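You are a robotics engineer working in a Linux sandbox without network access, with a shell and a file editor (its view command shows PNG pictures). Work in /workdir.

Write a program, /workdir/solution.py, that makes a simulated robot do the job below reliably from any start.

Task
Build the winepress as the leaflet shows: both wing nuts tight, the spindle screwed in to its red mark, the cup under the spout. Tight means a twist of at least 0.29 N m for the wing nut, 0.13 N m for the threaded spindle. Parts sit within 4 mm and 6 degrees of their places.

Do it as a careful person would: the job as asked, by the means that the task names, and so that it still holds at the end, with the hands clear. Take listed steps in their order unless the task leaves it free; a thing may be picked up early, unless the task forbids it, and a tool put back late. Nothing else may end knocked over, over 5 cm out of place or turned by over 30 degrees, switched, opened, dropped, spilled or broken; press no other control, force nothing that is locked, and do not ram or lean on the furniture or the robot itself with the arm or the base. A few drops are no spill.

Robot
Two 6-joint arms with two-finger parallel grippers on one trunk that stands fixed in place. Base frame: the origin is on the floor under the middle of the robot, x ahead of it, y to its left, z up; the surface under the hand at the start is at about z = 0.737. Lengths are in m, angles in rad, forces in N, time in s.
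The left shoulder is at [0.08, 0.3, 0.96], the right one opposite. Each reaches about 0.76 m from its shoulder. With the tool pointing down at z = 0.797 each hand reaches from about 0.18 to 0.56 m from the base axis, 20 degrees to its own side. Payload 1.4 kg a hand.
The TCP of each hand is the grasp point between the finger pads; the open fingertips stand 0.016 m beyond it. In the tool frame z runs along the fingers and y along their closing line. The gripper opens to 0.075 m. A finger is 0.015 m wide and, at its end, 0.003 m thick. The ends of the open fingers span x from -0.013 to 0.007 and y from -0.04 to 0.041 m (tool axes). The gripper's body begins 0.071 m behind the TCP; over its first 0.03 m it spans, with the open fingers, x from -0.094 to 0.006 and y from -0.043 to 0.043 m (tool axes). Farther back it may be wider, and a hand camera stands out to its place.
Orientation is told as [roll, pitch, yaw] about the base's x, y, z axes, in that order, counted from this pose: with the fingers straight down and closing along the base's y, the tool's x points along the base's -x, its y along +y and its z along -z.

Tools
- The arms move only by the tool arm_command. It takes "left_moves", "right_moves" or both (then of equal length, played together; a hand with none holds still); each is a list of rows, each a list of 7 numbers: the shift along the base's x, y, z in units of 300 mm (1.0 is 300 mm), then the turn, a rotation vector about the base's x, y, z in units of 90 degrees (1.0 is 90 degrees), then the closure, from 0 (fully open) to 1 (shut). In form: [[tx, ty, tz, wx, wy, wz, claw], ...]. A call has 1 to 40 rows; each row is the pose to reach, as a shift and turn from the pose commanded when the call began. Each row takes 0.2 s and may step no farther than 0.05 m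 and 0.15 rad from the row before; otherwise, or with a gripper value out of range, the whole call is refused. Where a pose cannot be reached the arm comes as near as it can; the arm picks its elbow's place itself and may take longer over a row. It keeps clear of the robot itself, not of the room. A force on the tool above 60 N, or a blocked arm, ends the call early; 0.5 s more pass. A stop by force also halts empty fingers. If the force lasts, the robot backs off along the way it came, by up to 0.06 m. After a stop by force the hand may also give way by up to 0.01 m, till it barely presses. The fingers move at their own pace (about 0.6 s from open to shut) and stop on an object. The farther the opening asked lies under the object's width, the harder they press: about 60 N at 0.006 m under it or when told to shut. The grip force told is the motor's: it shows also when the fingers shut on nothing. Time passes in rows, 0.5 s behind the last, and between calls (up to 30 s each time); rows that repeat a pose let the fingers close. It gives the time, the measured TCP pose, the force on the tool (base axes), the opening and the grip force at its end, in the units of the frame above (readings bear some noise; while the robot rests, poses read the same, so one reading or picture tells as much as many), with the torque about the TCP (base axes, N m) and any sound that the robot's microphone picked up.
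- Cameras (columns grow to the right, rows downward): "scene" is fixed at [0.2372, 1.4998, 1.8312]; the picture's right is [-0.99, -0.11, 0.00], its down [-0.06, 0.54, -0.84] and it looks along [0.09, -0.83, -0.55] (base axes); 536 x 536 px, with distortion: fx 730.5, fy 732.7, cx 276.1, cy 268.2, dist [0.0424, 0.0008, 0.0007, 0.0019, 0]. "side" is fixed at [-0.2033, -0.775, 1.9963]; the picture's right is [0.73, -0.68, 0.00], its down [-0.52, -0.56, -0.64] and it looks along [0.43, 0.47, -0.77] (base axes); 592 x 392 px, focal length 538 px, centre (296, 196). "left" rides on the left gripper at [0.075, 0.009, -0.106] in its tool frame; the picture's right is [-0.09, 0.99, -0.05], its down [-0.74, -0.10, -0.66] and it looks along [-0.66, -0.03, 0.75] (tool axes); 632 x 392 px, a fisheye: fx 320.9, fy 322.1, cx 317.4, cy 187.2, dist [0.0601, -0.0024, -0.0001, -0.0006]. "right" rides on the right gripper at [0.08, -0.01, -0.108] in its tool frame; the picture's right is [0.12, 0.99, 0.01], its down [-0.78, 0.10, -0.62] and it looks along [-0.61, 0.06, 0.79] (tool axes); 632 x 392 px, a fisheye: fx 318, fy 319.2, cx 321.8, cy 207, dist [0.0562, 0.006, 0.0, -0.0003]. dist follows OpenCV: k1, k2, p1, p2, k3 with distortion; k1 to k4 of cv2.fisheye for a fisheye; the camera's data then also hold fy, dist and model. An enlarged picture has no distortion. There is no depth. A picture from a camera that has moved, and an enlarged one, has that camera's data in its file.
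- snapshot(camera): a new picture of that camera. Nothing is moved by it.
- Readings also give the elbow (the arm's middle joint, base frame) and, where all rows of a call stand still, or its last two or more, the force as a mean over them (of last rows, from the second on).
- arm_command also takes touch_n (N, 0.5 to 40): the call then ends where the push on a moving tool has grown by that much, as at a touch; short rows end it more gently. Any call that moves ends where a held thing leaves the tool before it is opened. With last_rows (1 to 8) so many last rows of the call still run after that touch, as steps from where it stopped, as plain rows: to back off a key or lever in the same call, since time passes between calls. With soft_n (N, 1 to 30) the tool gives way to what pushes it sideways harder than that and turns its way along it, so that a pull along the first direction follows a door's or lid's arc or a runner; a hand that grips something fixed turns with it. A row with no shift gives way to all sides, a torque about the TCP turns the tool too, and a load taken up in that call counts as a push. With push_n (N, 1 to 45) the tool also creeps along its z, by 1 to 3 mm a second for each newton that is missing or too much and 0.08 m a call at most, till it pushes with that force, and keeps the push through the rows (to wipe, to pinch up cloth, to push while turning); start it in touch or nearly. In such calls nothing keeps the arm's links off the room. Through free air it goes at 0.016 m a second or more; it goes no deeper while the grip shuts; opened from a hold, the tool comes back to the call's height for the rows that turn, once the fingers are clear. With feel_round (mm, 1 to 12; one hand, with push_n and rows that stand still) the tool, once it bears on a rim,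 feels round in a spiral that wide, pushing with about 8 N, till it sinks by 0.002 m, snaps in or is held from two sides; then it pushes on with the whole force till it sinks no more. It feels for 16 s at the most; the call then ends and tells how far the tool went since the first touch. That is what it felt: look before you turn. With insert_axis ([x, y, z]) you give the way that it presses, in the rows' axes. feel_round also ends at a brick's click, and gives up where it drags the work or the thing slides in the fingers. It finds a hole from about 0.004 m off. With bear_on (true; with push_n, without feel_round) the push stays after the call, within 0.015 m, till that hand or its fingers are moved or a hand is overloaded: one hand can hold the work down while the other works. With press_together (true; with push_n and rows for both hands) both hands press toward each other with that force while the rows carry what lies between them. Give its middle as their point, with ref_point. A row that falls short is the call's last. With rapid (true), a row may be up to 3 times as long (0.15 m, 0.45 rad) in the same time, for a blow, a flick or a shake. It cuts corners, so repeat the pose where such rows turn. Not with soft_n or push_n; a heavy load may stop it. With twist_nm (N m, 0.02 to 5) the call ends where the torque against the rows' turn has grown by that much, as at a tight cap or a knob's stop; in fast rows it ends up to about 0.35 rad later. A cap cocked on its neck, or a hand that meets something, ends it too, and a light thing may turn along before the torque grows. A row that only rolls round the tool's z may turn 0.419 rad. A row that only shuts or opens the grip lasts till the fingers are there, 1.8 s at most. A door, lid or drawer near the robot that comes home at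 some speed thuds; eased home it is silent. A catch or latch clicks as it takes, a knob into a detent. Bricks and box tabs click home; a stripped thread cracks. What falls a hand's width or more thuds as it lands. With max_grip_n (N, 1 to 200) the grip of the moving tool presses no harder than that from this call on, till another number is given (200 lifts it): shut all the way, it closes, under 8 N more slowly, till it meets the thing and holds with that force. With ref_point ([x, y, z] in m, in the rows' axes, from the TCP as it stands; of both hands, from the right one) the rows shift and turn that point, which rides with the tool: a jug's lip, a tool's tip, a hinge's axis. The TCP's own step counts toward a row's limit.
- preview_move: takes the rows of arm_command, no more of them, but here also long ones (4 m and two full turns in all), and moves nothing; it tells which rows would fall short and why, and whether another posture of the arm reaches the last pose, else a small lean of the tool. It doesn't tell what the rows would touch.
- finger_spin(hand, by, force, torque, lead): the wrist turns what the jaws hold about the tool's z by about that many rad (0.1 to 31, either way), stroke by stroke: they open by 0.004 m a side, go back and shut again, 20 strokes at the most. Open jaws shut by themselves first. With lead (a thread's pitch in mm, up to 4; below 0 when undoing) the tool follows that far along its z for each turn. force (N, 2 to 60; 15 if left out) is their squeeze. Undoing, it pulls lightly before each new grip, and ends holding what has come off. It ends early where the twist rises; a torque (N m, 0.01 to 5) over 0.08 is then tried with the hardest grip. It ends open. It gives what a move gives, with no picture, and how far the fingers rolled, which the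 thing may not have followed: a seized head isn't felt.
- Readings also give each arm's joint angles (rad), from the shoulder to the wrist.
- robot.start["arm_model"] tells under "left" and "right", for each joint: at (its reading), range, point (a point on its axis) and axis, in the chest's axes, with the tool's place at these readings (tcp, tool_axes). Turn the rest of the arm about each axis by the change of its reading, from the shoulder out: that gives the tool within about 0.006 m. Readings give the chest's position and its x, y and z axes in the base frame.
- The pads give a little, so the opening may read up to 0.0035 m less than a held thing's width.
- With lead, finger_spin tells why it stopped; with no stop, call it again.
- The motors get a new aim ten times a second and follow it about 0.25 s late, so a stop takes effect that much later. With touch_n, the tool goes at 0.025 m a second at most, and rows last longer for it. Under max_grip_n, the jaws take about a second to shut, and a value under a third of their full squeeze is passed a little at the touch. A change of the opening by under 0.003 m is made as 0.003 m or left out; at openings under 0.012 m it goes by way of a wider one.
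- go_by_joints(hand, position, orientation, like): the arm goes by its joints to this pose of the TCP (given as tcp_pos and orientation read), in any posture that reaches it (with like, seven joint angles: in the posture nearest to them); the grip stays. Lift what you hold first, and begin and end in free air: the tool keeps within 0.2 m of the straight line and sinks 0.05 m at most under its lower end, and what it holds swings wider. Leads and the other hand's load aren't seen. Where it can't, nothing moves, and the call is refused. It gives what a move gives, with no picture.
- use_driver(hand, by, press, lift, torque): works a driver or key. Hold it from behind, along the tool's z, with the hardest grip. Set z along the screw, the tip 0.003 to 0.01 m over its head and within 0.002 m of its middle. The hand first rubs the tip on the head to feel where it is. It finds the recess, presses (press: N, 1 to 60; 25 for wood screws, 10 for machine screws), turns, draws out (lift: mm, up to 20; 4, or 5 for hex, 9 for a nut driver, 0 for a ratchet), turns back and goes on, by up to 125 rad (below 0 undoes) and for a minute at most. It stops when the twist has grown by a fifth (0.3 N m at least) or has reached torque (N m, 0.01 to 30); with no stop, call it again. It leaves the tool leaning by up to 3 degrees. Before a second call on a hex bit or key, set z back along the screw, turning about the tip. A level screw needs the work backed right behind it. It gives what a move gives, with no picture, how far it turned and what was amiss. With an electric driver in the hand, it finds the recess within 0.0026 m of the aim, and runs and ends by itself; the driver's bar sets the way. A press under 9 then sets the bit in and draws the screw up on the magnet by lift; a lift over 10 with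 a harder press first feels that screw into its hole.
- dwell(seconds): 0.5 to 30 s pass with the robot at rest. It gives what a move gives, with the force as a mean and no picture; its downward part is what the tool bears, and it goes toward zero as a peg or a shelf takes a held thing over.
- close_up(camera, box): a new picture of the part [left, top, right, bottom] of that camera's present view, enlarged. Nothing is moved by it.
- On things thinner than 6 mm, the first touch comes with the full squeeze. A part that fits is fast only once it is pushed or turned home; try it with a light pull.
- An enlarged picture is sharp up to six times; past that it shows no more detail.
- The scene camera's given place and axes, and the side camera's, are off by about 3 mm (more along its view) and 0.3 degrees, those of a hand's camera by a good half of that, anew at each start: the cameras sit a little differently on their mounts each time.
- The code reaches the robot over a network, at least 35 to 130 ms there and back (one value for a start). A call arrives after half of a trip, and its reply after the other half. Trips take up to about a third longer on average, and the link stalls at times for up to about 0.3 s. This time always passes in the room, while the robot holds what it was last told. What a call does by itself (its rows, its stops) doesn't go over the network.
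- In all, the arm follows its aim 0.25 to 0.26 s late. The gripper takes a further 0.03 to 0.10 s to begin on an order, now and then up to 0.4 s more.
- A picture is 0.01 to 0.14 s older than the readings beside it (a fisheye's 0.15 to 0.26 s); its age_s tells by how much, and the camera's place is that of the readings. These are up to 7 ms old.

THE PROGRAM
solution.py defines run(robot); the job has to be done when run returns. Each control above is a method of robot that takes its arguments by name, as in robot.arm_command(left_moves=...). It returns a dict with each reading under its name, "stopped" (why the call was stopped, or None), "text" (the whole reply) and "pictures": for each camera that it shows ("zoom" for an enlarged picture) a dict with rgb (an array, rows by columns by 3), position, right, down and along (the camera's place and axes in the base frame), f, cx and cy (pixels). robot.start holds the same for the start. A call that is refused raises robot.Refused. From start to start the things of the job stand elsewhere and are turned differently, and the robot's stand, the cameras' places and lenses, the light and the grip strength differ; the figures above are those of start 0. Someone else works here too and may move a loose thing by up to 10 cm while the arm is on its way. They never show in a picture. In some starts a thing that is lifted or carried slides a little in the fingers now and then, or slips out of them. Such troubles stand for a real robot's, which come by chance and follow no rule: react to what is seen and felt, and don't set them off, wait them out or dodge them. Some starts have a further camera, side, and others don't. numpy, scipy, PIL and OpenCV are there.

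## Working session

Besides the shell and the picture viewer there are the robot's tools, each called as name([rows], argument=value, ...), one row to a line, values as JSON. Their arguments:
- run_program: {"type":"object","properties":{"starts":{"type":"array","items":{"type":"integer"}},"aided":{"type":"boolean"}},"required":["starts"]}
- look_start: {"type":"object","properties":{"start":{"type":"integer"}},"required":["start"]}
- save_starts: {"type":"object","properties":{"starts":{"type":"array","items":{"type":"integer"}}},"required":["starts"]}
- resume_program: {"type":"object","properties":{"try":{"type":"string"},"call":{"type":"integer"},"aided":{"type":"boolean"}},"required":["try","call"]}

Start 0 reads:
clock: 0.0
left_tcp_pos: [0.3967, 0.3017, 0.8873]
left_orientation: [0.011, 0.005, -0.011]
left_wrist_force: [-0.9, 0.6, 0.4]
left_ft_torque: [-0.05, 0.02, 0.02]
left_width: 0.0749
left_grasp_force: 0.1
left_joint angles: [0.002, 0.468, 0.0, 1.616, 1.063, 1.581, -0.009]
left_elbow: [0.1991, 0.3001, 1.196]
right_tcp_pos: [0.4, -0.3011, 0.8846]
right_orientation: [-0.007, -0.007, 0.01]
right_wrist_force: [-0.8, 0.9, -0.6]
right_ft_torque: [0.0, -0.02, -0.03]
right_width: 0.0749
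right_grasp_force: 0.0
right_joint angles: [0.002, 0.471, 0.0, 1.621, 1.042, 1.578, -0.009]
right_elbow: [0.2, -0.3, 1.1951]
chest position: [0.0001, 0.0002, 0.9602]
chest axes: [[1.0, 0.0, 0.0], [0.0, 1.0, 0.0], [0.0, 0.0, 1.0]]
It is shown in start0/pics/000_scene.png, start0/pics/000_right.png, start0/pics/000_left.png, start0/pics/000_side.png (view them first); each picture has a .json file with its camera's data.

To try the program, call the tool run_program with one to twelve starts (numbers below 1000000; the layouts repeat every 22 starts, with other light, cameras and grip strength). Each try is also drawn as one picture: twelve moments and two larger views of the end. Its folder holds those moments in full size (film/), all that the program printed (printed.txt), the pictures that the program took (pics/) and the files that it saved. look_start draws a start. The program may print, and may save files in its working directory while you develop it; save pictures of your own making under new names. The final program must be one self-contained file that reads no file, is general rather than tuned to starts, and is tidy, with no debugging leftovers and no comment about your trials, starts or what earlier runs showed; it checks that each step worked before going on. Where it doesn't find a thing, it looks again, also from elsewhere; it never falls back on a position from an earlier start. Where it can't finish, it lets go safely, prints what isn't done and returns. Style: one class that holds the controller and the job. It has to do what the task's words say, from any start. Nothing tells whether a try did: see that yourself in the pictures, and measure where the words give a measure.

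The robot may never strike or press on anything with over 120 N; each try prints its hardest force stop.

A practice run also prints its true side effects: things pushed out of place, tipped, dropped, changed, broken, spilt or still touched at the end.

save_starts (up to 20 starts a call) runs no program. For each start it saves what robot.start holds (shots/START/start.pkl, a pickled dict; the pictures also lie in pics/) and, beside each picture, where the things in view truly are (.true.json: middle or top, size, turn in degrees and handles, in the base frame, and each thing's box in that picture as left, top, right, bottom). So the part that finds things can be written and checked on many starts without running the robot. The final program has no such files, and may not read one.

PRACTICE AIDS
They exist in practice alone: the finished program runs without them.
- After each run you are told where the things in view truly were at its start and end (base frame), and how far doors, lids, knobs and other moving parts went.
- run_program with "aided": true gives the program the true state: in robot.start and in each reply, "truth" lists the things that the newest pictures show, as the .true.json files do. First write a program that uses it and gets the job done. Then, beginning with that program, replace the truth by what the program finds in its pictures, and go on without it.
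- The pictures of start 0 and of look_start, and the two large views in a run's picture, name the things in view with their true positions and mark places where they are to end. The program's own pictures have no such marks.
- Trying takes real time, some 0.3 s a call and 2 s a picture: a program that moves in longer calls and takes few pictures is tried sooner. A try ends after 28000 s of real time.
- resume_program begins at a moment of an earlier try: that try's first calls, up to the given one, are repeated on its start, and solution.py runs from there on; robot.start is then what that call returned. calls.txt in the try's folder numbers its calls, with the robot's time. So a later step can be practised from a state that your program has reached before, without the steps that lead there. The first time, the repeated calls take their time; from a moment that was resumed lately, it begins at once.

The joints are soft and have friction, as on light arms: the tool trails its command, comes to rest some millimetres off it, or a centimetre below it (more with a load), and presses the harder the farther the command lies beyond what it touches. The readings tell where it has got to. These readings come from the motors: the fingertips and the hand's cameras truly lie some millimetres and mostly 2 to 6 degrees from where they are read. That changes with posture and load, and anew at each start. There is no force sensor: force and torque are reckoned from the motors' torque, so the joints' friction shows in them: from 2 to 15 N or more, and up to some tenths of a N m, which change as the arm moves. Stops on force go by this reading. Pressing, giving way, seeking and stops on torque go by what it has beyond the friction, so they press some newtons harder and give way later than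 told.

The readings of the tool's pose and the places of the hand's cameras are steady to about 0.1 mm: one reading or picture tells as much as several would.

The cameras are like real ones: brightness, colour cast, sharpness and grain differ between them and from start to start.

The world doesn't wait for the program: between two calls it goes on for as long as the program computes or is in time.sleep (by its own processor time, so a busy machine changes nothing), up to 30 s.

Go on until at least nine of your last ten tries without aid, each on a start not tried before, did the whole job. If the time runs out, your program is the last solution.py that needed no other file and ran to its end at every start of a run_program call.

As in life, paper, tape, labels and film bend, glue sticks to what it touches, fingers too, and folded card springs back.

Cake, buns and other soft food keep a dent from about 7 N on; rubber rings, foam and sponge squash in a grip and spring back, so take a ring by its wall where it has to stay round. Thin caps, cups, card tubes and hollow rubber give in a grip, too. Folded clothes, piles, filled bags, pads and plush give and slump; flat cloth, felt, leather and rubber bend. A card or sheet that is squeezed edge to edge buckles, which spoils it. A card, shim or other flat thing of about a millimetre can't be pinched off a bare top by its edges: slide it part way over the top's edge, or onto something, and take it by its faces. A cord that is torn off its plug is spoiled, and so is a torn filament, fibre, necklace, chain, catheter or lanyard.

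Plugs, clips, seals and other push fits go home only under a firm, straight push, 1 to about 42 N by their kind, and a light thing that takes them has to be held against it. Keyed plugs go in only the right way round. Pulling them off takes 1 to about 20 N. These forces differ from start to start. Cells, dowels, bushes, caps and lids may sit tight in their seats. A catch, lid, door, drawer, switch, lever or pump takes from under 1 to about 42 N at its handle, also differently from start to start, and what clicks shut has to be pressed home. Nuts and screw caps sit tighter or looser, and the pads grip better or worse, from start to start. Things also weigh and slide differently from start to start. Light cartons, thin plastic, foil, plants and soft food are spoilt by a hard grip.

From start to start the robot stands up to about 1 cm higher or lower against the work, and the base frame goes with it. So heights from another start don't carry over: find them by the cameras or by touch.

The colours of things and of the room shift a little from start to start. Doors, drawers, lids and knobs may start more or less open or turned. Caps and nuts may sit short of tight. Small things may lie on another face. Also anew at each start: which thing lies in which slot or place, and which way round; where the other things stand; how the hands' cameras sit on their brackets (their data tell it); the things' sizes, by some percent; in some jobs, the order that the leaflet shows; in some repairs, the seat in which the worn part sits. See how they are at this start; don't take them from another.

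```bash
cd /workdir && ls -laR . | head -50 && cat start0/pics/*.json
```

```text
.:
total 16
drwxr-xr-x  4 agent agent 4096 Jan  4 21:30 .
drwxr-xr-x 22 root  root  4096 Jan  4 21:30 ..
drwxr-xr-x  2 agent agent 4096 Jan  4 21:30 pics
drwxr-xr-x  3 agent agent 4096 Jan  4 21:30 start0

./pics:
total 8
drwxr-xr-x 2 agent agent 4096 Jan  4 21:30 .
drwxr-xr-x 4 agent agent 4096 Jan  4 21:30 ..

./start0:
total 12
drwxr-xr-x 3 agent agent 4096 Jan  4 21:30 .
drwxr-xr-x 4 agent agent 4096 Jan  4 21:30 ..
drwxr-xr-x 2 agent agent 4096 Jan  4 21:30 pics

./start0/pics:
total 1512
drwxr-xr-x 2 agent agent   4096 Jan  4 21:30 .
drwxr-xr-x 3 agent agent   4096 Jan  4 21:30 ..
-rw-r--r-- 1 agent agent    276 Jan  1  1970 000_left.json
-rw-r--r-- 1 agent agent 360649 Jan  1  1970 000_left.png
-rw-r--r-- 1 agent agent    271 Jan  1  1970 000_right.json
-rw-r--r-- 1 agent agent 354607 Jan  1  1970 000_right.png
-rw-r--r-- 1 agent agent    274 Jan  1  1970 000_scene.json
-rw-r--r-- 1 agent agent 392549 Jan  1  1970 000_scene.png
-rw-r--r-- 1 agent agent    198 Jan  1  1970 000_side.json
-rw-r--r-- 1 agent agent 409345 Jan  1  1970 000_side.png
{"position": [0.3233, 0.3104, 0.9953], "right": [0.1049, 0.9928, 0.0589], "down": [0.7454, -0.1176, 0.6562], "along": [0.6583, -0.025, -0.7523], "f": 320.9, "cx": 317.4, "cy": 187.2, "fy": 322.1, "dist": [0.0601, -0.0024, -0.0001, -0.0006], "model": "fisheye", "age_s": 0.209}{"position": [0.3184, -0.3106, 0.9917], "right": [-0.1301, 0.9913, -0.0191], "down": [0.7754, 0.1137, 0.6211], "along": [0.6179, 0.066, -0.7835], "f": 318.0, "cx": 321.8, "cy": 207.0, "fy": 319.2, "dist": [0.0562, 0.006, 0.0, -0.0003], "model": "fisheye", "age_s": 0.236}{"position": [0.2372, 1.4998, 1.8312], "right": [-0.9939, -0.11, 0.0], "down": [-0.0601, 0.5427, -0.8378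], "along": [0.0921, -0.8327, -0.5461], "f": 730.5, "cx": 276.1, "cy": 268.2, "fy": 732.7, "dist": [0.0424, 0.0008, 0.0007, 0.0019, 0], "model": "radial", "age_s": 0.049}{"position": [-0.2033, -0.775, 1.9963], "right": [0.7348, -0.6782, 0.0], "down": [-0.5204, -0.5638, -0.6413], "along": [0.435, 0.4713, -0.7673], "f": 538.5, "cx": 296.0, "cy": 196.0, "age_s": 0.038}
```

View /workdir/start0/pics/000_scene.png

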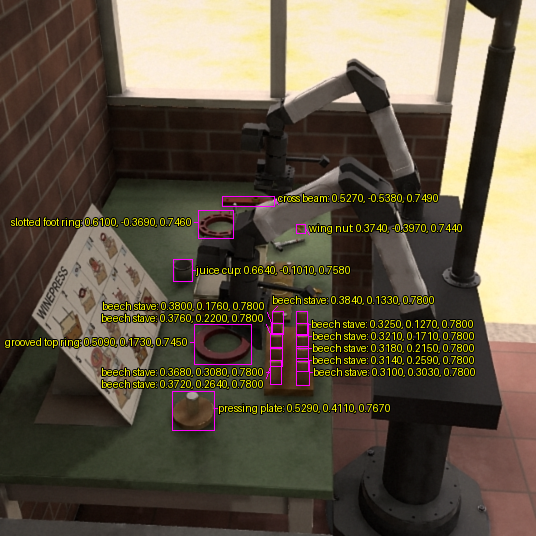

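View /workdir/start0/pics/000_right.png

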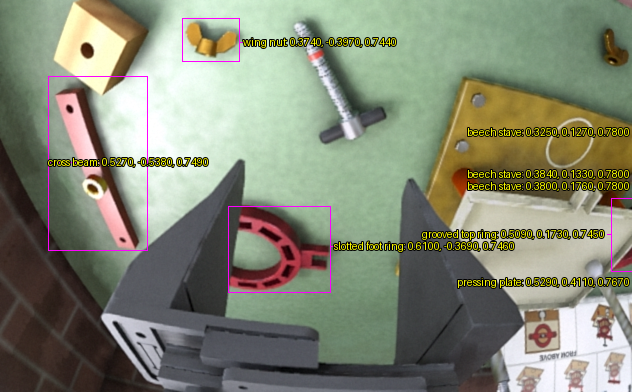

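View /workdir/start0/pics/000_left.png

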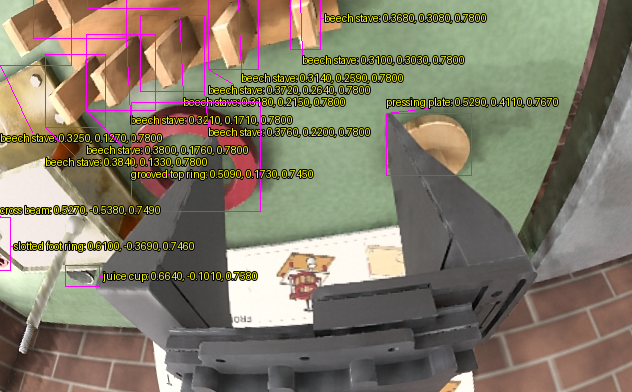

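View /workdir/start0/pics/000_side.png

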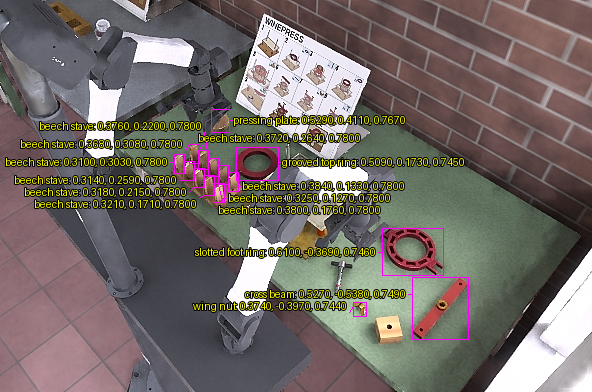

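save_starts(starts=[0,1,2,3,4,5,6,7,8,9,10,11,12,13,14,15,16,17,18,19])

```text
shots/0: start.pkl, pics/000_scene.true.json, pics/000_right.true.json, pics/000_left.true.json, pics/000_side.true.json
shots/1: start.pkl, pics/000_scene.true.json, pics/000_right.true.json, pics/000_left.true.json, pics/000_side.true.json
shots/2: start.pkl, pics/000_scene.true.json, pics/000_right.true.json, pics/000_left.true.json, pics/000_side.true.json
shots/3: start.pkl, pics/000_scene.true.json, pics/000_right.true.json, pics/000_left.true.json, pics/000_side.true.json
shots/4: start.pkl, pics/000_scene.true.json, pics/000_right.true.json, pics/000_left.true.json, pics/000_side.true.json
shots/5: start.pkl, pics/000_scene.true.json, pics/000_right.true.json, pics/000_left.true.json, pics/000_side.true.json
shots/6: start.pkl, pics/000_scene.true.json, pics/000_right.true.json, pics/000_left.true.json, pics/000_side.true.json
shots/7: start.pkl, pics/000_scene.true.json, pics/000_right.true.json, pics/000_left.true.json, pics/000_side.true.json
shots/8: start.pkl, pics/000_scene.true.json, pics/000_right.true.json, pics/000_left.true.json, pics/000_side.true.json
shots/9: start.pkl, pics/000_scene.true.json, pics/000_right.true.json, pics/000_left.true.json, pics/000_side.true.json
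shots/10: start.pkl, pics/000_scene.true.json, pics/000_right.true.json, pics/000_left.true.json, pics/000_side.true.json
shots/11: start.pkl, pics/000_scene.true.json, pics/000_right.true.json, pics/000_left.true.json, pics/000_side.true.json
shots/12: start.pkl, pics/000_scene.true.json, pics/000_right.true.json, pics/000_left.true.json, pics/000_side.true.json
shots/13: start.pkl, pics/000_scene.true.json, pics/000_right.true.json, pics/000_left.true.json, pics/000_side.true.json
shots/14: start.pkl, pics/000_scene.true.json, pics/000_right.true.json, pics/000_left.true.json, pics/000_side.true.json
shots/15: start.pkl, pics/000_scene.true.json, pics/000_right.true.json, pics/000_left.true.json, pics/000_side.true.json
shots/16: start.pkl, pics/000_scene.true.json, pics/000_right.true.json, pics/000_left.true.json, pics/000_side.true.json
shots/17: start.pkl, pics/000_scene.true.json, pics/000_right.true.json, pics/000_left.true.json, pics/000_side.true.json
shots/18: start.pkl, pics/000_scene.true.json, pics/000_right.true.json, pics/000_left.true.json, pics/000_side.true.json
shots/19: start.pkl, pics/000_scene.true.json, pics/000_right.true.json, pics/000_left.true.json, pics/000_side.true.json
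```

```bash
cd /workdir && ls; nproc; free -g; python3 -c "import cv2, numpy, scipy, sys; print(cv2.__version__, numpy.__version__, scipy.__version__, sys.version)"; pip list 2>/dev/null
```

```text
pics
shots
start0
2
               total        used        free      shared  buff/cache   available
Mem:               3           0           3           0           0           3
Swap:              0           0           0
4.12.0 2.3.5 1.16.1 3.13.15 (main, Aug  5 2026, 12:25:43) [GCC 15.3.0]
```

```bash
cd /workdir && ls shots/0 shots/0/pics; for c in scene right left side; do echo; echo == $c; cat shots/0/pics/000_$c.true.json; done; python3 -c "
import pickle
s=pickle.load(open('shots/0/start.pkl','rb'))
for k,v in s.items():
    if k=='pictures':
        for c,p in v.items(): print(c,{a:(b if a!='rgb' else b.shape) for a,b in p.items()})
    else: print(k,v)
"
```

```text
shots/0:
pics
start.pkl

shots/0/pics:
000_left.json
000_left.png
000_left.true.json
000_right.json
000_right.png
000_right.true.json
000_scene.json
000_scene.png
000_scene.true.json
000_side.json
000_side.png
000_side.true.json

== scene
{"time_s": 0.0, "things": [{"name": "slotted foot ring", "centre": [0.61, -0.369, 0.746], "size": [0.198, 0.135, 0.018], "yaw": -87.0, "tilt": 0, "foot_top_z": [0.737, 0.755], "box": [198, 210, 233, 238]}, {"name": "beech stave", "centre": [0.31, 0.303, 0.78], "size": [0.025, 0.01, 0.073], "yaw": -175.0, "tilt": 0, "foot_top_z": [0.743, 0.817], "box": [296, 361, 309, 385]}, {"name": "beech stave", "centre": [0.314, 0.259, 0.78], "size": [0.025, 0.01, 0.073], "yaw": -175.0, "tilt": 0, "foot_top_z": [0.743, 0.817], "box": [296, 348, 308, 371]}, {"name": "beech stave", "centre": [0.318, 0.215, 0.78], "size": [0.025, 0.01, 0.073], "yaw": -175.0, "tilt": 0, "foot_top_z":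 [0.743, 0.817], "box": [296, 335, 308, 358]}, {"name": "beech stave", "centre": [0.321, 0.171, 0.78], "size": [0.025, 0.01, 0.073], "yaw": -175.0, "tilt": 0, "foot_top_z": [0.743, 0.817], "box": [296, 323, 308, 346]}, {"name": "beech stave", "centre": [0.325, 0.127, 0.78], "size": [0.025, 0.01, 0.073], "yaw": -175.0, "tilt": 0, "foot_top_z": [0.743, 0.817], "box": [296, 311, 307, 334]}, {"name": "beech stave", "centre": [0.368, 0.308, 0.78], "size": [0.025, 0.01, 0.073], "yaw": -175.0, "tilt": 0, "foot_top_z": [0.743, 0.817], "box": [270, 360, 281, 384]}, {"name": "beech stave", "centre": [0.372, 0.264, 0.78], "size": [0.025, 0.01, 0.073], "yaw": -175.0, "tilt": 0, "foot_top_z": [0.743, 0.817], "box": [270, 347, 282, 366]}, {"name": "beech stave", "centre": [0.376, 0.22, 0.78], "size": [0.025, 0.01, 0.073], "yaw": -174.0, "tilt": 0, "foot_top_z": [0.743, 0.817], "box": [270, 334, 282, 348]}, {"name": "beech stave", "centre": [0.38, 0.176, 0.78], "size": [0.025, 0.01, 0.073], "yaw": -178.0, "tilt": 0, "foot_top_z": [0.743, 0.817], "box": [271, 323, 283, 334]}, {"name": "beech stave", "centre": [0.384, 0.133, 0.78], "size": [0.025, 0.01, 0.073], "yaw": -175.0, "tilt": 0, "foot_top_z": [0.743, 0.817], "box": [272, 311, 283, 333]}, {"name": "grooved top ring", "centre": [0.509, 0.173, 0.745], "size": [0.134, 0.134, 0.016], "yaw": 171.0, "tilt": 0, "foot_top_z": [0.737, 0.753], "box": [194, 324, 251, 364]}, {"name": "pressing plate", "centre": [0.529, 0.411, 0.767], "size": [0.086, 0.086, 0.059], "yaw": 93.0, "tilt": 0, "foot_top_z": [0.737, 0.796], "box": [172, 391, 214, 430]}, {"name": "cross beam", "centre": [0.527, -0.538, 0.749], "size": [0.211, 0.027, 0.023], "yaw": -176.0, "tilt": 0, "foot_top_z": [0.737, 0.761], "box": [222, 196, 274, 206]}, {"name": "juice cup", "centre":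 [0.664, -0.101, 0.758], "size": [0.051, 0.051, 0.041], "yaw": 17.0, "tilt": 0, "foot_top_z": [0.737, 0.779], "box": [173, 259, 192, 281]}, {"name": "wing nut", "centre": [0.374, -0.397, 0.744], "size": [0.041, 0.018, 0.022], "yaw": -101.0, "tilt": 115, "foot_top_z": [0.731, 0.756], "box": [296, 224, 305, 233]}]}
== right
{"time_s": 0.0, "things": [{"name": "slotted foot ring", "centre": [0.61, -0.369, 0.746], "size": [0.198, 0.135, 0.018], "yaw": -87.0, "tilt": 0, "foot_top_z": [0.737, 0.755], "box": [228, 206, 330, 292]}, {"name": "beech stave", "centre": [0.31, 0.303, 0.78], "size": [0.025, 0.01, 0.073], "yaw": -175.0, "tilt": 0, "foot_top_z": [0.743, 0.817]}, {"name": "beech stave", "centre": [0.314, 0.259, 0.78], "size": [0.025, 0.01, 0.073], "yaw": -175.0, "tilt": 0, "foot_top_z": [0.743, 0.817]}, {"name": "beech stave", "centre": [0.318, 0.215, 0.78], "size": [0.025, 0.01, 0.073], "yaw": -175.0, "tilt": 0, "foot_top_z": [0.743, 0.817]}, {"name": "beech stave", "centre": [0.321, 0.171, 0.78], "size": [0.025, 0.01, 0.073], "yaw": -175.0, "tilt": 0, "foot_top_z": [0.743, 0.817]}, {"name": "beech stave", "centre": [0.325, 0.127, 0.78], "size": [0.025, 0.01, 0.073], "yaw": -175.0, "tilt": 0, "foot_top_z": [0.743, 0.817], "box": [693, 115, 709, 148]}, {"name": "beech stave", "centre": [0.368, 0.308, 0.78], "size": [0.025, 0.01, 0.073], "yaw": -175.0, "tilt": 0, "foot_top_z": [0.743, 0.817]}, {"name": "beech stave", "centre": [0.372, 0.264, 0.78], "size": [0.025, 0.01, 0.073], "yaw": -175.0, "tilt": 0, "foot_top_z": [0.743, 0.817]}, {"name": "beech stave", "centre": [0.376, 0.22, 0.78], "size": [0.025, 0.01, 0.073], "yaw": -174.0, "tilt": 0, "foot_top_z": [0.743, 0.817]}, {"name": "beech stave", "centre": [0.38, 0.176, 0.78], "size": [0.025, 0.01, 0.073], "yaw": -178.0,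 "tilt": 0, "foot_top_z": [0.743, 0.817], "box": [694, 164, 712, 205]}, {"name": "beech stave", "centre": [0.384, 0.133, 0.78], "size": [0.025, 0.01, 0.073], "yaw": -175.0, "tilt": 0, "foot_top_z": [0.743, 0.817], "box": [670, 158, 712, 210]}, {"name": "grooved top ring", "centre": [0.509, 0.173, 0.745], "size": [0.134, 0.134, 0.016], "yaw": 171.0, "tilt": 0, "foot_top_z": [0.737, 0.753], "box": [611, 198, 670, 271]}, {"name": "pressing plate", "centre": [0.529, 0.411, 0.767], "size": [0.086, 0.086, 0.059], "yaw": 93.0, "tilt": 0, "foot_top_z": [0.737, 0.796], "box": [667, 235, 710, 286]}, {"name": "cross beam", "centre": [0.527, -0.538, 0.749], "size": [0.211, 0.027, 0.023], "yaw": -176.0, "tilt": 0, "foot_top_z": [0.737, 0.761], "box": [48, 76, 147, 250]}, {"name": "juice cup", "centre": [0.664, -0.101, 0.758], "size": [0.051, 0.051, 0.041], "yaw": 17.0, "tilt": 0, "foot_top_z": [0.737, 0.779]}, {"name": "wing nut", "centre": [0.374, -0.397, 0.744], "size": [0.041, 0.018, 0.022], "yaw": -101.0, "tilt": 115, "foot_top_z": [0.731, 0.756], "box": [182, 18, 239, 61]}]}
== left
{"time_s": 0.0, "things": [{"name": "slotted foot ring", "centre": [0.61, -0.369, 0.746], "size": [0.198, 0.135, 0.018], "yaw": -87.0, "tilt": 0, "foot_top_z": [0.737, 0.755], "box": [-49, 217, 10, 270]}, {"name": "beech stave", "centre": [0.31, 0.303, 0.78], "size": [0.025, 0.01, 0.073], "yaw": -175.0, "tilt": 0, "foot_top_z": [0.743, 0.817], "box": [254, -115, 298, -56]}, {"name": "beech stave", "centre": [0.314, 0.259, 0.78], "size": [0.025, 0.01, 0.073], "yaw": -175.0, "tilt": 0, "foot_top_z": [0.743, 0.817], "box": [161, -91, 237, -26]}, {"name": "beech stave", "centre": [0.318, 0.215, 0.78], "size": [0.025, 0.01, 0.073], "yaw": -175.0, "tilt": 0, "foot_top_z": [0.743, 0.817], "box": [87, -65, 179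, 8]}, {"name": "beech stave", "centre": [0.321, 0.171, 0.78], "size": [0.025, 0.01, 0.073], "yaw": -175.0, "tilt": 0, "foot_top_z": [0.743, 0.817], "box": [33, -40, 126, 38]}, {"name": "beech stave", "centre": [0.325, 0.127, 0.78], "size": [0.025, 0.01, 0.073], "yaw": -175.0, "tilt": 0, "foot_top_z": [0.743, 0.817], "box": [-7, -9, 71, 65]}, {"name": "beech stave", "centre": [0.368, 0.308, 0.78], "size": [0.025, 0.01, 0.073], "yaw": -175.0, "tilt": 0, "foot_top_z": [0.743, 0.817], "box": [290, -18, 320, 49]}, {"name": "beech stave", "centre": [0.372, 0.264, 0.78], "size": [0.025, 0.01, 0.073], "yaw": -175.0, "tilt": 0, "foot_top_z": [0.743, 0.817], "box": [208, -3, 258, 69]}, {"name": "beech stave", "centre": [0.376, 0.22, 0.78], "size": [0.025, 0.01, 0.073], "yaw": -174.0, "tilt": 0, "foot_top_z": [0.743, 0.817], "box": [140, 15, 204, 91]}, {"name": "beech stave", "centre": [0.38, 0.176, 0.78], "size": [0.025, 0.01, 0.073], "yaw": -178.0, "tilt": 0, "foot_top_z": [0.743, 0.817], "box": [86, 34, 155, 110]}, {"name": "beech stave", "centre": [0.384, 0.133, 0.78], "size": [0.025, 0.01, 0.073], "yaw": -175.0, "tilt": 0, "foot_top_z": [0.743, 0.817], "box": [45, 54, 105, 127]}, {"name": "grooved top ring", "centre": [0.509, 0.173, 0.745], "size": [0.134, 0.134, 0.016], "yaw": 171.0, "tilt": 0, "foot_top_z": [0.737, 0.753], "box": [131, 102, 260, 211]}, {"name": "pressing plate", "centre": [0.529, 0.411, 0.767], "size": [0.086, 0.086, 0.059], "yaw": 93.0, "tilt": 0, "foot_top_z": [0.737, 0.796], "box": [386, 113, 471, 175]}, {"name": "cross beam", "centre": [0.527, -0.538, 0.749], "size": [0.211, 0.027, 0.023], "yaw": -176.0, "tilt": 0, "foot_top_z": [0.737, 0.761], "box": [-72, 221, -40, 256]}, {"name": "juice cup", "centre": [0.664, -0.101, 0.758], "size": [0.051, 0.051, 0.041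], "yaw": 17.0, "tilt": 0, "foot_top_z": [0.737, 0.779], "box": [65, 265, 99, 286]}, {"name": "wing nut", "centre": [0.374, -0.397, 0.744], "size": [0.041, 0.018, 0.022], "yaw": -101.0, "tilt": 115, "foot_top_z": [0.731, 0.756]}]}
== side
{"time_s": 0.0, "things": [{"name": "slotted foot ring", "centre": [0.61, -0.369, 0.746], "size": [0.198, 0.135, 0.018], "yaw": -87.0, "tilt": 0, "foot_top_z": [0.737, 0.755], "box": [382, 228, 443, 275]}, {"name": "beech stave", "centre": [0.31, 0.303, 0.78], "size": [0.025, 0.01, 0.073], "yaw": -175.0, "tilt": 0, "foot_top_z": [0.743, 0.817], "box": [174, 154, 184, 173]}, {"name": "beech stave", "centre": [0.314, 0.259, 0.78], "size": [0.025, 0.01, 0.073], "yaw": -175.0, "tilt": 0, "foot_top_z": [0.743, 0.817], "box": [183, 161, 194, 180]}, {"name": "beech stave", "centre": [0.318, 0.215, 0.78], "size": [0.025, 0.01, 0.073], "yaw": -175.0, "tilt": 0, "foot_top_z": [0.743, 0.817], "box": [193, 168, 204, 187]}, {"name": "beech stave", "centre": [0.321, 0.171, 0.78], "size": [0.025, 0.01, 0.073], "yaw": -175.0, "tilt": 0, "foot_top_z": [0.743, 0.817], "box": [203, 175, 214, 195]}, {"name": "beech stave", "centre": [0.325, 0.127, 0.78], "size": [0.025, 0.01, 0.073], "yaw": -175.0, "tilt": 0, "foot_top_z": [0.743, 0.817], "box": [213, 183, 224, 202]}, {"name": "beech stave", "centre": [0.368, 0.308, 0.78], "size": [0.025, 0.01, 0.073], "yaw": -175.0, "tilt": 0, "foot_top_z": [0.743, 0.817], "box": [189, 144, 199, 163]}, {"name": "beech stave", "centre": [0.372, 0.264, 0.78], "size": [0.025, 0.01, 0.073], "yaw": -175.0, "tilt": 0, "foot_top_z": [0.743, 0.817], "box": [198, 150, 208, 169]}, {"name": "beech stave", "centre": [0.376, 0.22, 0.78], "size": [0.025, 0.01, 0.073], "yaw": -174.0, "tilt": 0, "foot_top_z": [0.743, 0.817], "box": [208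, 158, 218, 176]}, {"name": "beech stave", "centre": [0.38, 0.176, 0.78], "size": [0.025, 0.01, 0.073], "yaw": -178.0, "tilt": 0, "foot_top_z": [0.743, 0.817], "box": [218, 165, 228, 184]}, {"name": "beech stave", "centre": [0.384, 0.133, 0.78], "size": [0.025, 0.01, 0.073], "yaw": -175.0, "tilt": 0, "foot_top_z": [0.743, 0.817], "box": [228, 172, 238, 191]}, {"name": "grooved top ring", "centre": [0.509, 0.173, 0.745], "size": [0.134, 0.134, 0.016], "yaw": 171.0, "tilt": 0, "foot_top_z": [0.737, 0.753], "box": [236, 147, 278, 180]}, {"name": "pressing plate", "centre": [0.529, 0.411, 0.767], "size": [0.086, 0.086, 0.059], "yaw": 93.0, "tilt": 0, "foot_top_z": [0.737, 0.796], "box": [211, 109, 229, 132]}, {"name": "cross beam", "centre": [0.527, -0.538, 0.749], "size": [0.211, 0.027, 0.023], "yaw": -176.0, "tilt": 0, "foot_top_z": [0.737, 0.761], "box": [412, 277, 468, 339]}, {"name": "juice cup", "centre": [0.664, -0.101, 0.758], "size": [0.051, 0.051, 0.041], "yaw": 17.0, "tilt": 0, "foot_top_z": [0.737, 0.779]}, {"name": "wing nut", "centre": [0.374, -0.397, 0.744], "size": [0.041, 0.018, 0.022], "yaw": -101.0, "tilt": 115, "foot_top_z": [0.731, 0.756], "box": [353, 302, 366, 316]}]}stopped None
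text clock: 0.0
left_tcp_pos: [0.3967, 0.3017, 0.8873]
left_orientation: [0.011, 0.005, -0.011]
left_wrist_force: [-0.9, 0.6, 0.4]
left_ft_torque: [-0.05, 0.02, 0.02]
left_width: 0.0749
left_grasp_force: 0.1
left_joint angles: [0.002, 0.468, 0.0, 1.616, 1.063, 1.581, -0.009]
left_elbow: [0.1991, 0.3001, 1.196]
right_tcp_pos: [0.4, -0.3011, 0.8846]
right_orientation: [-0.007, -0.007, 0.01]
right_wrist_force: [-0.8, 0.9, -0.6]
right_ft_torque: [0.0, -0.02, -0.03]
right_width: 0.0749
right_grasp_force: 0.0
right_joint angles: [0.002, 0.471, 0.0, 1.621, 1.042, 1.578, -0.009]
right_elbow: [0.2, -0.3, 1.1951]
chest position: [0.0001, 0.0002, 0.9602]
chest axes: [[1.0, 0.0, 0.0], [0.0, 1.0, 0.0], [0.0, 0.0, 1.0]]
clock 0.0
left_tcp_pos [0.3967, 0.3017, 0.8873]
left_orientation [0.011, 0.005, -0.011]
left_wrist_force [-0.9, 0.6, 0.4]
left_ft_torque [-0.05, 0.02, 0.02]
left_width 0.0749
left_grasp_force 0.1
left_joint angles [0.002, 0.468, 0.0, 1.616, 1.063, 1.581, -0.009]
left_elbow [0.1991, 0.3001, 1.196]
right_tcp_pos [0.4, -0.3011, 0.8846]
right_orientation [-0.007, -0.007, 0.01]
right_wrist_force [-0.8, 0.9, -0.6]
right_ft_torque [0.0, -0.02, -0.03]
right_width 0.0749
right_grasp_force 0.0
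right_joint angles [0.002, 0.471, 0.0, 1.621, 1.042, 1.578, -0.009]
right_elbow [0.2, -0.3, 1.1951]
chest position [0.0001, 0.0002, 0.9602]
chest axes [[1.0, 0.0, 0.0], [0.0, 1.0, 0.0], [0.0, 0.0, 1.0]]
scene {'position': array([0.2372, 1.4998, 1.8312]), 'right': array([-0.9939, -0.11  ,  0.    ]), 'down': array([-0.0601,  0.5427, -0.8378]), 'along': array([ 0.0921, -0.8327, -0.5461]), 'f': 730.5, 'cx': 276.1, 'cy': 268.2, 'fy': 732.7, 'dist': array([0.0424, 0.0008, 0.0007, 0.0019, 0.    ]), 'model': 'radial', 'age_s': 0.049, 'rgb': (536, 536, 3)}
right {'position': array([ 0.3184, -0.3106,  0.9917]), 'right': array([-0.1301,  0.9913, -0.0191]), 'down': array([0.7754, 0.1137, 0.6211]), 'along': array([ 0.6179,  0.066 , -0.7835]), 'f': 318.0, 'cx': 321.8, 'cy': 207.0, 'fy': 319.2, 'dist': array([ 0.0562,  0.006 ,  0.    , -0.0003]), 'model': 'fisheye', 'age_s': 0.236, 'rgb': (392, 632, 3)}
left {'position': array([0.3233, 0.3104, 0.9953]), 'right': array([0.1049, 0.9928, 0.0589]), 'down': array([ 0.7454, -0.1176,  0.6562]), 'along': array([ 0.6583, -0.025 , -0.7523]), 'f': 320.9, 'cx': 317.4, 'cy': 187.2, 'fy': 322.1, 'dist': array([ 0.0601, -0.0024, -0.0001, -0.0006]), 'model': 'fisheye', 'age_s': 0.209, 'rgb': (392, 632, 3)}
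side {'position': array([-0.2033, -0.775 ,  1.9963]), 'right': array([ 0.7348, -0.6782,  0.    ]), 'down': array([-0.5204, -0.5638, -0.6413]), 'along': array([ 0.435 ,  0.4713, -0.7673]), 'f': 538.5, 'cx': 296.0, 'cy': 196.0, 'age_s': 0.038, 'rgb': (392, 592, 3)}
arm_model {'left': {'at': [0.00087, 0.46827, 0.0, 1.6167, 1.06221, 1.58057, -0.00942], 'range': [[-2.58309, 3.01942], [-1.53589, 2.05949], [0.0, 0.0], [0.03491, 3.05433], [-1.53589, 1.53589], [0.03491, 3.10669], [-2.05949, 2.05949]], 'point': [[0.06, 0.3, -0.0409], [0.08, 0.3, 0.0], [0.08, 0.3, 0.0], [0.1991, 0.2998, 0.2356], [0.442, 0.2996, 0.1673], [0.4811, 0.2996, 0.0931], [0.4414, 0.3, 0.058]], 'axis': [[0.0, 0.0, -1.0], [0.0009, 1.0, 0.0], [0.0, 0.0, 0.0], [0.0009, 1.0, 0.0], [0.0009, 1.0, 0.0], [1.0, -0.0009, -0.0055], [0.0055, -0.0099, 0.9999]], 'slides': [False, False, False, False, False, False, False], 'tcp': [0.3967, 0.3017, -0.0727], 'tool_axes': [[-0.9999, 0.0104, 0.0056], [0.0104, 0.9999, 0.0098], [-0.0055, 0.0099, -0.9999]]}, 'right': {'at': [0.0014, 0.47159, 0.0, 1.62089, 1.04196, 1.5783, -0.00942], 'range': [[-2.58309, 3.01942], [-1.53589, 2.05949], [0.0, 0.0], [0.03491, 3.05433], [-1.53589, 1.53589], [0.03491, 3.10669], [-2.05949, 2.05949]], 'point': [[0.06, -0.3, -0.0409], [0.08, -0.2999, 0.0], [0.08, -0.2999, 0.0], [0.2, -0.2998, 0.2352], [0.4423, -0.2994, 0.1651], [0.4823, -0.2994, 0.0914], [0.443, -0.2997, 0.0558]], 'axis': [[0.0, 0.0, 1.0], [-0.0014, 1.0, 0.0], [0.0, 0.0, 0.0], [-0.0014, 1.0, 0.0], [-0.0014, 1.0, 0.0], [-1.0, -0.0014, -0.0071], [0.0071, -0.0075, -0.9999]], 'slides': [False, False, False, False, False, False, False], 'tcp': [0.4, -0.3012, -0.0755], 'tool_axes': [[-0.9999, -0.0108, -0.007], [-0.0108, 0.9999, -0.0076], [0.0071, -0.0075, -0.9999]]}}
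```

```bash
cd /workdir && python3 -c "
import pkgutil
print([m.name for m in pkgutil.iter_modules() if not m.name.startswith('_')][-80:])
"; which gcc g++ cc clang; python3 -c "import site; print(site.getsitepackages())"; ls $(python3 -c "import site; print(site.getsitepackages()[0])")
```

```text
['socket', 'socketserver', 'sqlite3', 'sre_compile', 'sre_constants', 'sre_parse', 'ssl', 'stat', 'statistics', 'string', 'stringprep', 'struct', 'subprocess', 'symtable', 'sysconfig', 'tabnanny', 'tarfile', 'tempfile', 'test', 'textwrap', 'this', 'threading', 'timeit', 'tkinter', 'token', 'tokenize', 'tomllib', 'trace', 'traceback', 'tracemalloc', 'tty', 'turtle', 'turtledemo', 'types', 'typing', 'unittest', 'urllib', 'uuid', 'venv', 'warnings', 'wave', 'weakref', 'webbrowser', 'wsgiref', 'xml', 'xmlrpc', 'zipapp', 'zipfile', 'zipimport', 'zoneinfo', 'array', 'binascii', 'cmath', 'fcntl', 'grp', 'math', 'mmap', 'pyexpat', 'readline', 'resource', 'select', 'syslog', 'termios', 'unicodedata', 'xxlimited', 'xxlimited_35', 'xxsubtype', 'zlib', 'OpenGL', 'PIL', 'absl', 'etils', 'fsspec', 'glfw', 'importlib_resources', 'mujoco', 'numpy', 'scipy', 'typing_extensions', 'zipp']
OpenGL
PIL
__pycache__
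absl
absl_py-2.2.2.dist-info
etils
etils-1.12.0.dist-info
fsspec
fsspec-2024.12.0.dist-info
glfw
glfw-2.10.0.dist-info
importlib_resources
importlib_resources-6.4.4.dist-info
mujoco
mujoco-3.10.0.dist-info
mujoco.libs
numpy
numpy-2.3.5.dist-info
numpy.libs
pillow-12.3.0.dist-info
pillow.libs
pyopengl-3.1.10.dist-info
scipy
scipy-1.16.1.dist-info
scipy.libs
typing_extensions-4.15.0.dist-info
typing_extensions.py
zipp
zipp-3.21.0.dist-infowhich: no gcc in (/usr/local/sbin:/usr/local/bin:/usr/sbin:/usr/bin:/sbin:/bin)
which: no g++ in (/usr/local/sbin:/usr/local/bin:/usr/sbin:/usr/bin:/sbin:/bin)
which: no cc in (/usr/local/sbin:/usr/local/bin:/usr/sbin:/usr/bin:/sbin:/bin)
which: no clang in (/usr/local/sbin:/usr/local/bin:/usr/sbin:/usr/bin:/sbin:/bin)
```

```bash
cd /workdir && mkdir -p tmp && cat > tmp/mont.py <<'E'
import pickle, numpy as np, cv2, sys
from PIL import Image
def load(i): return pickle.load(open(f'/workdir/shots/{i}/start.pkl','rb'))
cam=sys.argv[1]; ids=[int(a) for a in sys.argv[3:]]
ims=[]
for i in ids:
    s=load(i)
    if cam in s['pictures']:
        im=s['pictures'][cam]['rgb'].copy()
        cv2.putText(im,str(i),(5,25),0,0.9,(255,255,0),2); ims.append(im)
H=max(i.shape[0] for i in ims); W=max(i.shape[1] for i in ims)
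nc=3; nr=(len(ims)+nc-1)//nc
out=np.zeros((H*nr,W*nc,3),np.uint8)
for k,im in enumerate(ims): out[(k//nc)*H:(k//nc)*H+im.shape[0],(k%nc)*W:(k%nc)*W+im.shape[1]]=im
Image.fromarray(out).save(sys.argv[2])
E
python3 tmp/mont.py side tmp/m1.png 0 1 2 3 4 5 6 7 8; python3 tmp/mont.py scene tmp/m2.png 0 1 2 3 4 5
python3 - <<'E'
import json,glob,pickle
for i in range(20):
    s=pickle.load(open(f'/workdir/shots/{i}/start.pkl','rb'))
    seen={}
    for f in glob.glob(f'/workdir/shots/{i}/pics/*.true.json'):
        for t in json.load(open(f))['things']:
            seen[(t['name'],tuple(t['centre']))]=t
    print('---',i,{c:(p['position'].round(2).tolist(),p['rgb'].shape[:2]) for c,p in s['pictures'].items() if c in('scene','side')})
    st=[t for t in seen.values() if 'stave' in t['name']]
    import numpy as np
    c=np.array([t['centre'] for t in st])
    print('  staves',len(st),c.mean(0).round(3),st[0]['size'],st[0]['yaw'],st[0]['foot_top_z'])
    if i<6:
      for t in seen.values():
        if 'stave' not in t['name']: print('  ',t['name'],t['centre'],t['size'],t['yaw'],t['tilt'],t['foot_top_z'])
E
```

```text
--- 0 {'scene': ([0.24, 1.5, 1.83], (536, 536)), 'side': ([-0.2, -0.78, 2.0], (392, 592))}
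  staves 10 [0.347 0.218 0.78 ] [0.025, 0.01, 0.073] -175.0 [0.743, 0.817]
   slotted foot ring [0.61, -0.369, 0.746] [0.198, 0.135, 0.018] -87.0 0 [0.737, 0.755]
   grooved top ring [0.509, 0.173, 0.745] [0.134, 0.134, 0.016] 171.0 0 [0.737, 0.753]
   pressing plate [0.529, 0.411, 0.767] [0.086, 0.086, 0.059] 93.0 0 [0.737, 0.796]
   cross beam [0.527, -0.538, 0.749] [0.211, 0.027, 0.023] -176.0 0 [0.737, 0.761]
   juice cup [0.664, -0.101, 0.758] [0.051, 0.051, 0.041] 17.0 0 [0.737, 0.779]
   wing nut [0.374, -0.397, 0.744] [0.041, 0.018, 0.022] -101.0 115 [0.731, 0.756]
--- 1 {'scene': ([0.23, 0.7, 1.7], (536, 536)), 'side': ([0.02, -0.5, 1.7], (392, 592))}
  staves 10 [0.466 0.295 0.788] [0.027, 0.01, 0.079] 172.0 [0.749, 0.828]
   slotted foot ring [0.761, -0.247, 0.752] [0.212, 0.145, 0.019] -5.0 0 [0.743, 0.761]
   grooved top ring [0.688, 0.224, 0.751] [0.144, 0.144, 0.017] 63.0 0 [0.743, 0.759]
   pressing plate [0.71, 0.402, 0.774] [0.092, 0.092, 0.063] -60.0 0 [0.743, 0.806]
   cross beam [0.448, -0.161, 0.755] [0.226, 0.029, 0.025] 165.0 0 [0.743, 0.768]
   juice cup [0.381, -0.076, 0.765] [0.055, 0.055, 0.044] -20.0 0 [0.743, 0.787]
   wing nut [0.401, 0.048, 0.75] [0.044, 0.019, 0.024] 28.0 116 [0.736, 0.763]
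--- 2 {'scene': ([0.96, 0.59, 1.59], (536, 536)), 'side': ([-0.31, 1.09, 2.03], (392, 592))}
  staves 10 [0.443 0.236 0.782] [0.027, 0.01, 0.079] 170.0 [0.743, 0.821]
   slotted foot ring [0.725, 0.147, 0.746] [0.212, 0.144, 0.019] -56.0 0 [0.736, 0.755]
   grooved top ring [0.727, -0.374, 0.745] [0.143, 0.143, 0.017] -147.0 0 [0.737, 0.753]
   pressing plate [0.631, 0.36, 0.768] [0.092, 0.092, 0.063] 77.0 0 [0.736, 0.799]
   cross beam [0.364, -0.287, 0.749] [0.226, 0.029, 0.025] -92.0 0 [0.736, 0.762]
   juice cup [0.349, -0.032, 0.759] [0.054, 0.054, 0.044] -4.0 0 [0.736, 0.781]
   wing nut [0.39, 0.032, 0.743] [0.044, 0.019, 0.024] -119.0 116 [0.73, 0.757]
--- 3 {'scene': ([-0.14, 1.23, 2.04], (536, 536)), 'side': ([-0.19, -0.9, 1.98], (392, 592))}
  staves 10 [0.443 0.161 0.787] [0.026, 0.01, 0.076] 175.0 [0.749, 0.825]
   slotted foot ring [0.616, 0.14, 0.752] [0.205, 0.14, 0.018] 35.0 0 [0.743, 0.761]
   grooved top ring [0.755, -0.305, 0.751] [0.139, 0.139, 0.016] 64.0 0 [0.743, 0.759]
   pressing plate [0.546, 0.353, 0.774] [0.089, 0.089, 0.061] 78.0 0 [0.743, 0.804]
   cross beam [0.508, -0.377, 0.755] [0.219, 0.028, 0.024] 94.0 0 [0.743, 0.767]
   juice cup [0.582, -0.275, 0.765] [0.053, 0.053, 0.043] -69.0 0 [0.743, 0.786]
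   wing nut [0.384, -0.554, 0.751] [0.042, 0.018, 0.023] -117.0 98 [0.74, 0.761]
--- 4 {'scene': ([0.07, 0.58, 2.04], (536, 536)), 'side': ([0.88, 0.55, 1.67], (392, 592))}
  staves 10 [0.439 0.338 0.773] [0.026, 0.01, 0.075] -163.0 [0.736, 0.811]
   slotted foot ring [0.787, -0.199, 0.739] [0.201, 0.137, 0.018] -124.0 0 [0.73, 0.748]
   grooved top ring [0.629, 0.23, 0.738] [0.136, 0.136, 0.016] 114.0 0 [0.73, 0.746]
   pressing plate [0.605, 0.385, 0.76] [0.088, 0.088, 0.06] 154.0 0 [0.73, 0.79]
   cross beam [0.577, -0.289, 0.742] [0.215, 0.028, 0.024] -75.0 0 [0.73, 0.754]
   juice cup [0.417, -0.222, 0.751] [0.052, 0.052, 0.042] -145.0 0 [0.73, 0.772]
   wing nut [0.596, -0.492, 0.737] [0.041, 0.018, 0.022] -138.0 98 [0.727, 0.748]
--- 5 {'scene': ([0.88, 0.48, 1.79], (536, 536)), 'side': ([0.05, -0.52, 1.68], (392, 592))}
  staves 10 [0.489 0.275 0.774] [0.026, 0.01, 0.076] -166.0 [0.736, 0.812]
   slotted foot ring [0.649, 0.254, 0.739] [0.204, 0.139, 0.018] 109.0 0 [0.73, 0.749]
   grooved top ring [0.58, -0.244, 0.738] [0.138, 0.138, 0.016] 120.0 0 [0.73, 0.747]
   pressing plate [0.578, 0.479, 0.761] [0.089, 0.089, 0.061] -42.0 0 [0.73, 0.791]
   cross beam [0.613, -0.385, 0.743] [0.218, 0.028, 0.024] 18.0 0 [0.73, 0.755]
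   juice cup [0.333, -0.107, 0.752] [0.053, 0.053, 0.043] 146.0 0 [0.73, 0.773]
   wing nut [0.325, 0.063, 0.737] [0.042, 0.018, 0.023] -149.0 116 [0.724, 0.75]
--- 6 {'scene': ([-0.27, -0.95, 1.85], (536, 536)), 'side': ([0.83, 0.81, 1.54], (392, 592))}
  staves 10 [0.427 0.272 0.787] [0.026, 0.01, 0.074] 173.0 [0.751, 0.824]
--- 7 {'scene': ([0.17, 0.69, 1.83], (536, 536)), 'side': ([-0.01, -0.47, 2.12], (392, 592))}
  staves 10 [0.422 0.414 0.786] [0.026, 0.01, 0.075] -171.0 [0.749, 0.824]
--- 8 {'scene': ([-0.24, 0.79, 1.87], (536, 536)), 'side': ([0.87, 0.84, 1.51], (392, 592))}
  staves 10 [0.433 0.338 0.78 ] [0.028, 0.011, 0.08] 177.0 [0.74, 0.82]
--- 9 {'scene': ([0.19, -0.52, 1.75], (536, 536)), 'side': ([-0.33, 1.16, 2.04], (392, 592))}
  staves 10 [0.393 0.28  0.78 ] [0.027, 0.01, 0.078] -165.0 [0.741, 0.819]
--- 10 {'scene': ([0.99, 0.82, 1.9], (536, 536)), 'side': ([0.15, 1.34, 1.97], (392, 592))}
  staves 10 [0.492 0.292 0.774] [0.026, 0.01, 0.074] 21.0 [0.736, 0.811]
--- 11 {'scene': ([-0.37, 0.78, 1.72], (536, 536)), 'side': ([0.19, -0.65, 1.76], (392, 592))}
  staves 10 [0.368 0.214 0.79 ] [0.026, 0.01, 0.074] -174.0 [0.753, 0.827]
--- 12 {'scene': ([0.16, 0.62, 1.68], (536, 536)), 'side': ([-0.59, 1.12, 1.85], (392, 592))}
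  staves 10 [0.29  0.293 0.788] [0.025, 0.01, 0.073] -15.0 [0.751, 0.824]
--- 13 {'scene': ([0.0, -0.51, 1.82], (536, 536)), 'side': ([0.69, -0.63, 1.82], (392, 592))}
  staves 10 [0.374 0.205 0.783] [0.025, 0.01, 0.073] -180.0 [0.747, 0.82]
--- 14 {'scene': ([-0.11, -0.54, 2.07], (536, 536)), 'side': ([1.03, 1.03, 1.61], (392, 592))}
  staves 10 [0.44  0.229 0.783] [0.025, 0.01, 0.073] -179.0 [0.746, 0.819]
--- 15 {'scene': ([0.85, -0.73, 1.74], (536, 536)), 'side': ([0.14, -0.73, 1.74], (392, 592))}
  staves 10 [0.472 0.134 0.789] [0.027, 0.011, 0.079] 166.0 [0.749, 0.828]
--- 16 {'scene': ([-0.34, 0.84, 1.69], (536, 536)), 'side': ([0.92, 0.72, 1.52], (392, 592))}
  staves 10 [0.436 0.198 0.786] [0.027, 0.01, 0.078] 6.0 [0.747, 0.825]
--- 17 {'scene': ([0.23, 0.6, 1.72], (536, 536)), 'side': ([-0.53, 1.07, 1.92], (392, 592))}
  staves 10 [0.388 0.253 0.784] [0.028, 0.011, 0.081] 175.0 [0.744, 0.825]
--- 18 {'scene': ([0.07, -0.53, 1.75], (536, 536)), 'side': ([0.87, 0.48, 1.75], (392, 592))}
  staves 10 [0.44  0.189 0.774] [0.026, 0.01, 0.074] 170.0 [0.737, 0.81]
--- 19 {'scene': ([-0.67, 0.93, 2.0], (536, 536)), 'side': ([0.35, 1.1, 1.76], (392, 592))}
  staves 10 [0.334 0.289 0.775] [0.025, 0.009, 0.071] 179.0 [0.739, 0.81]
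```

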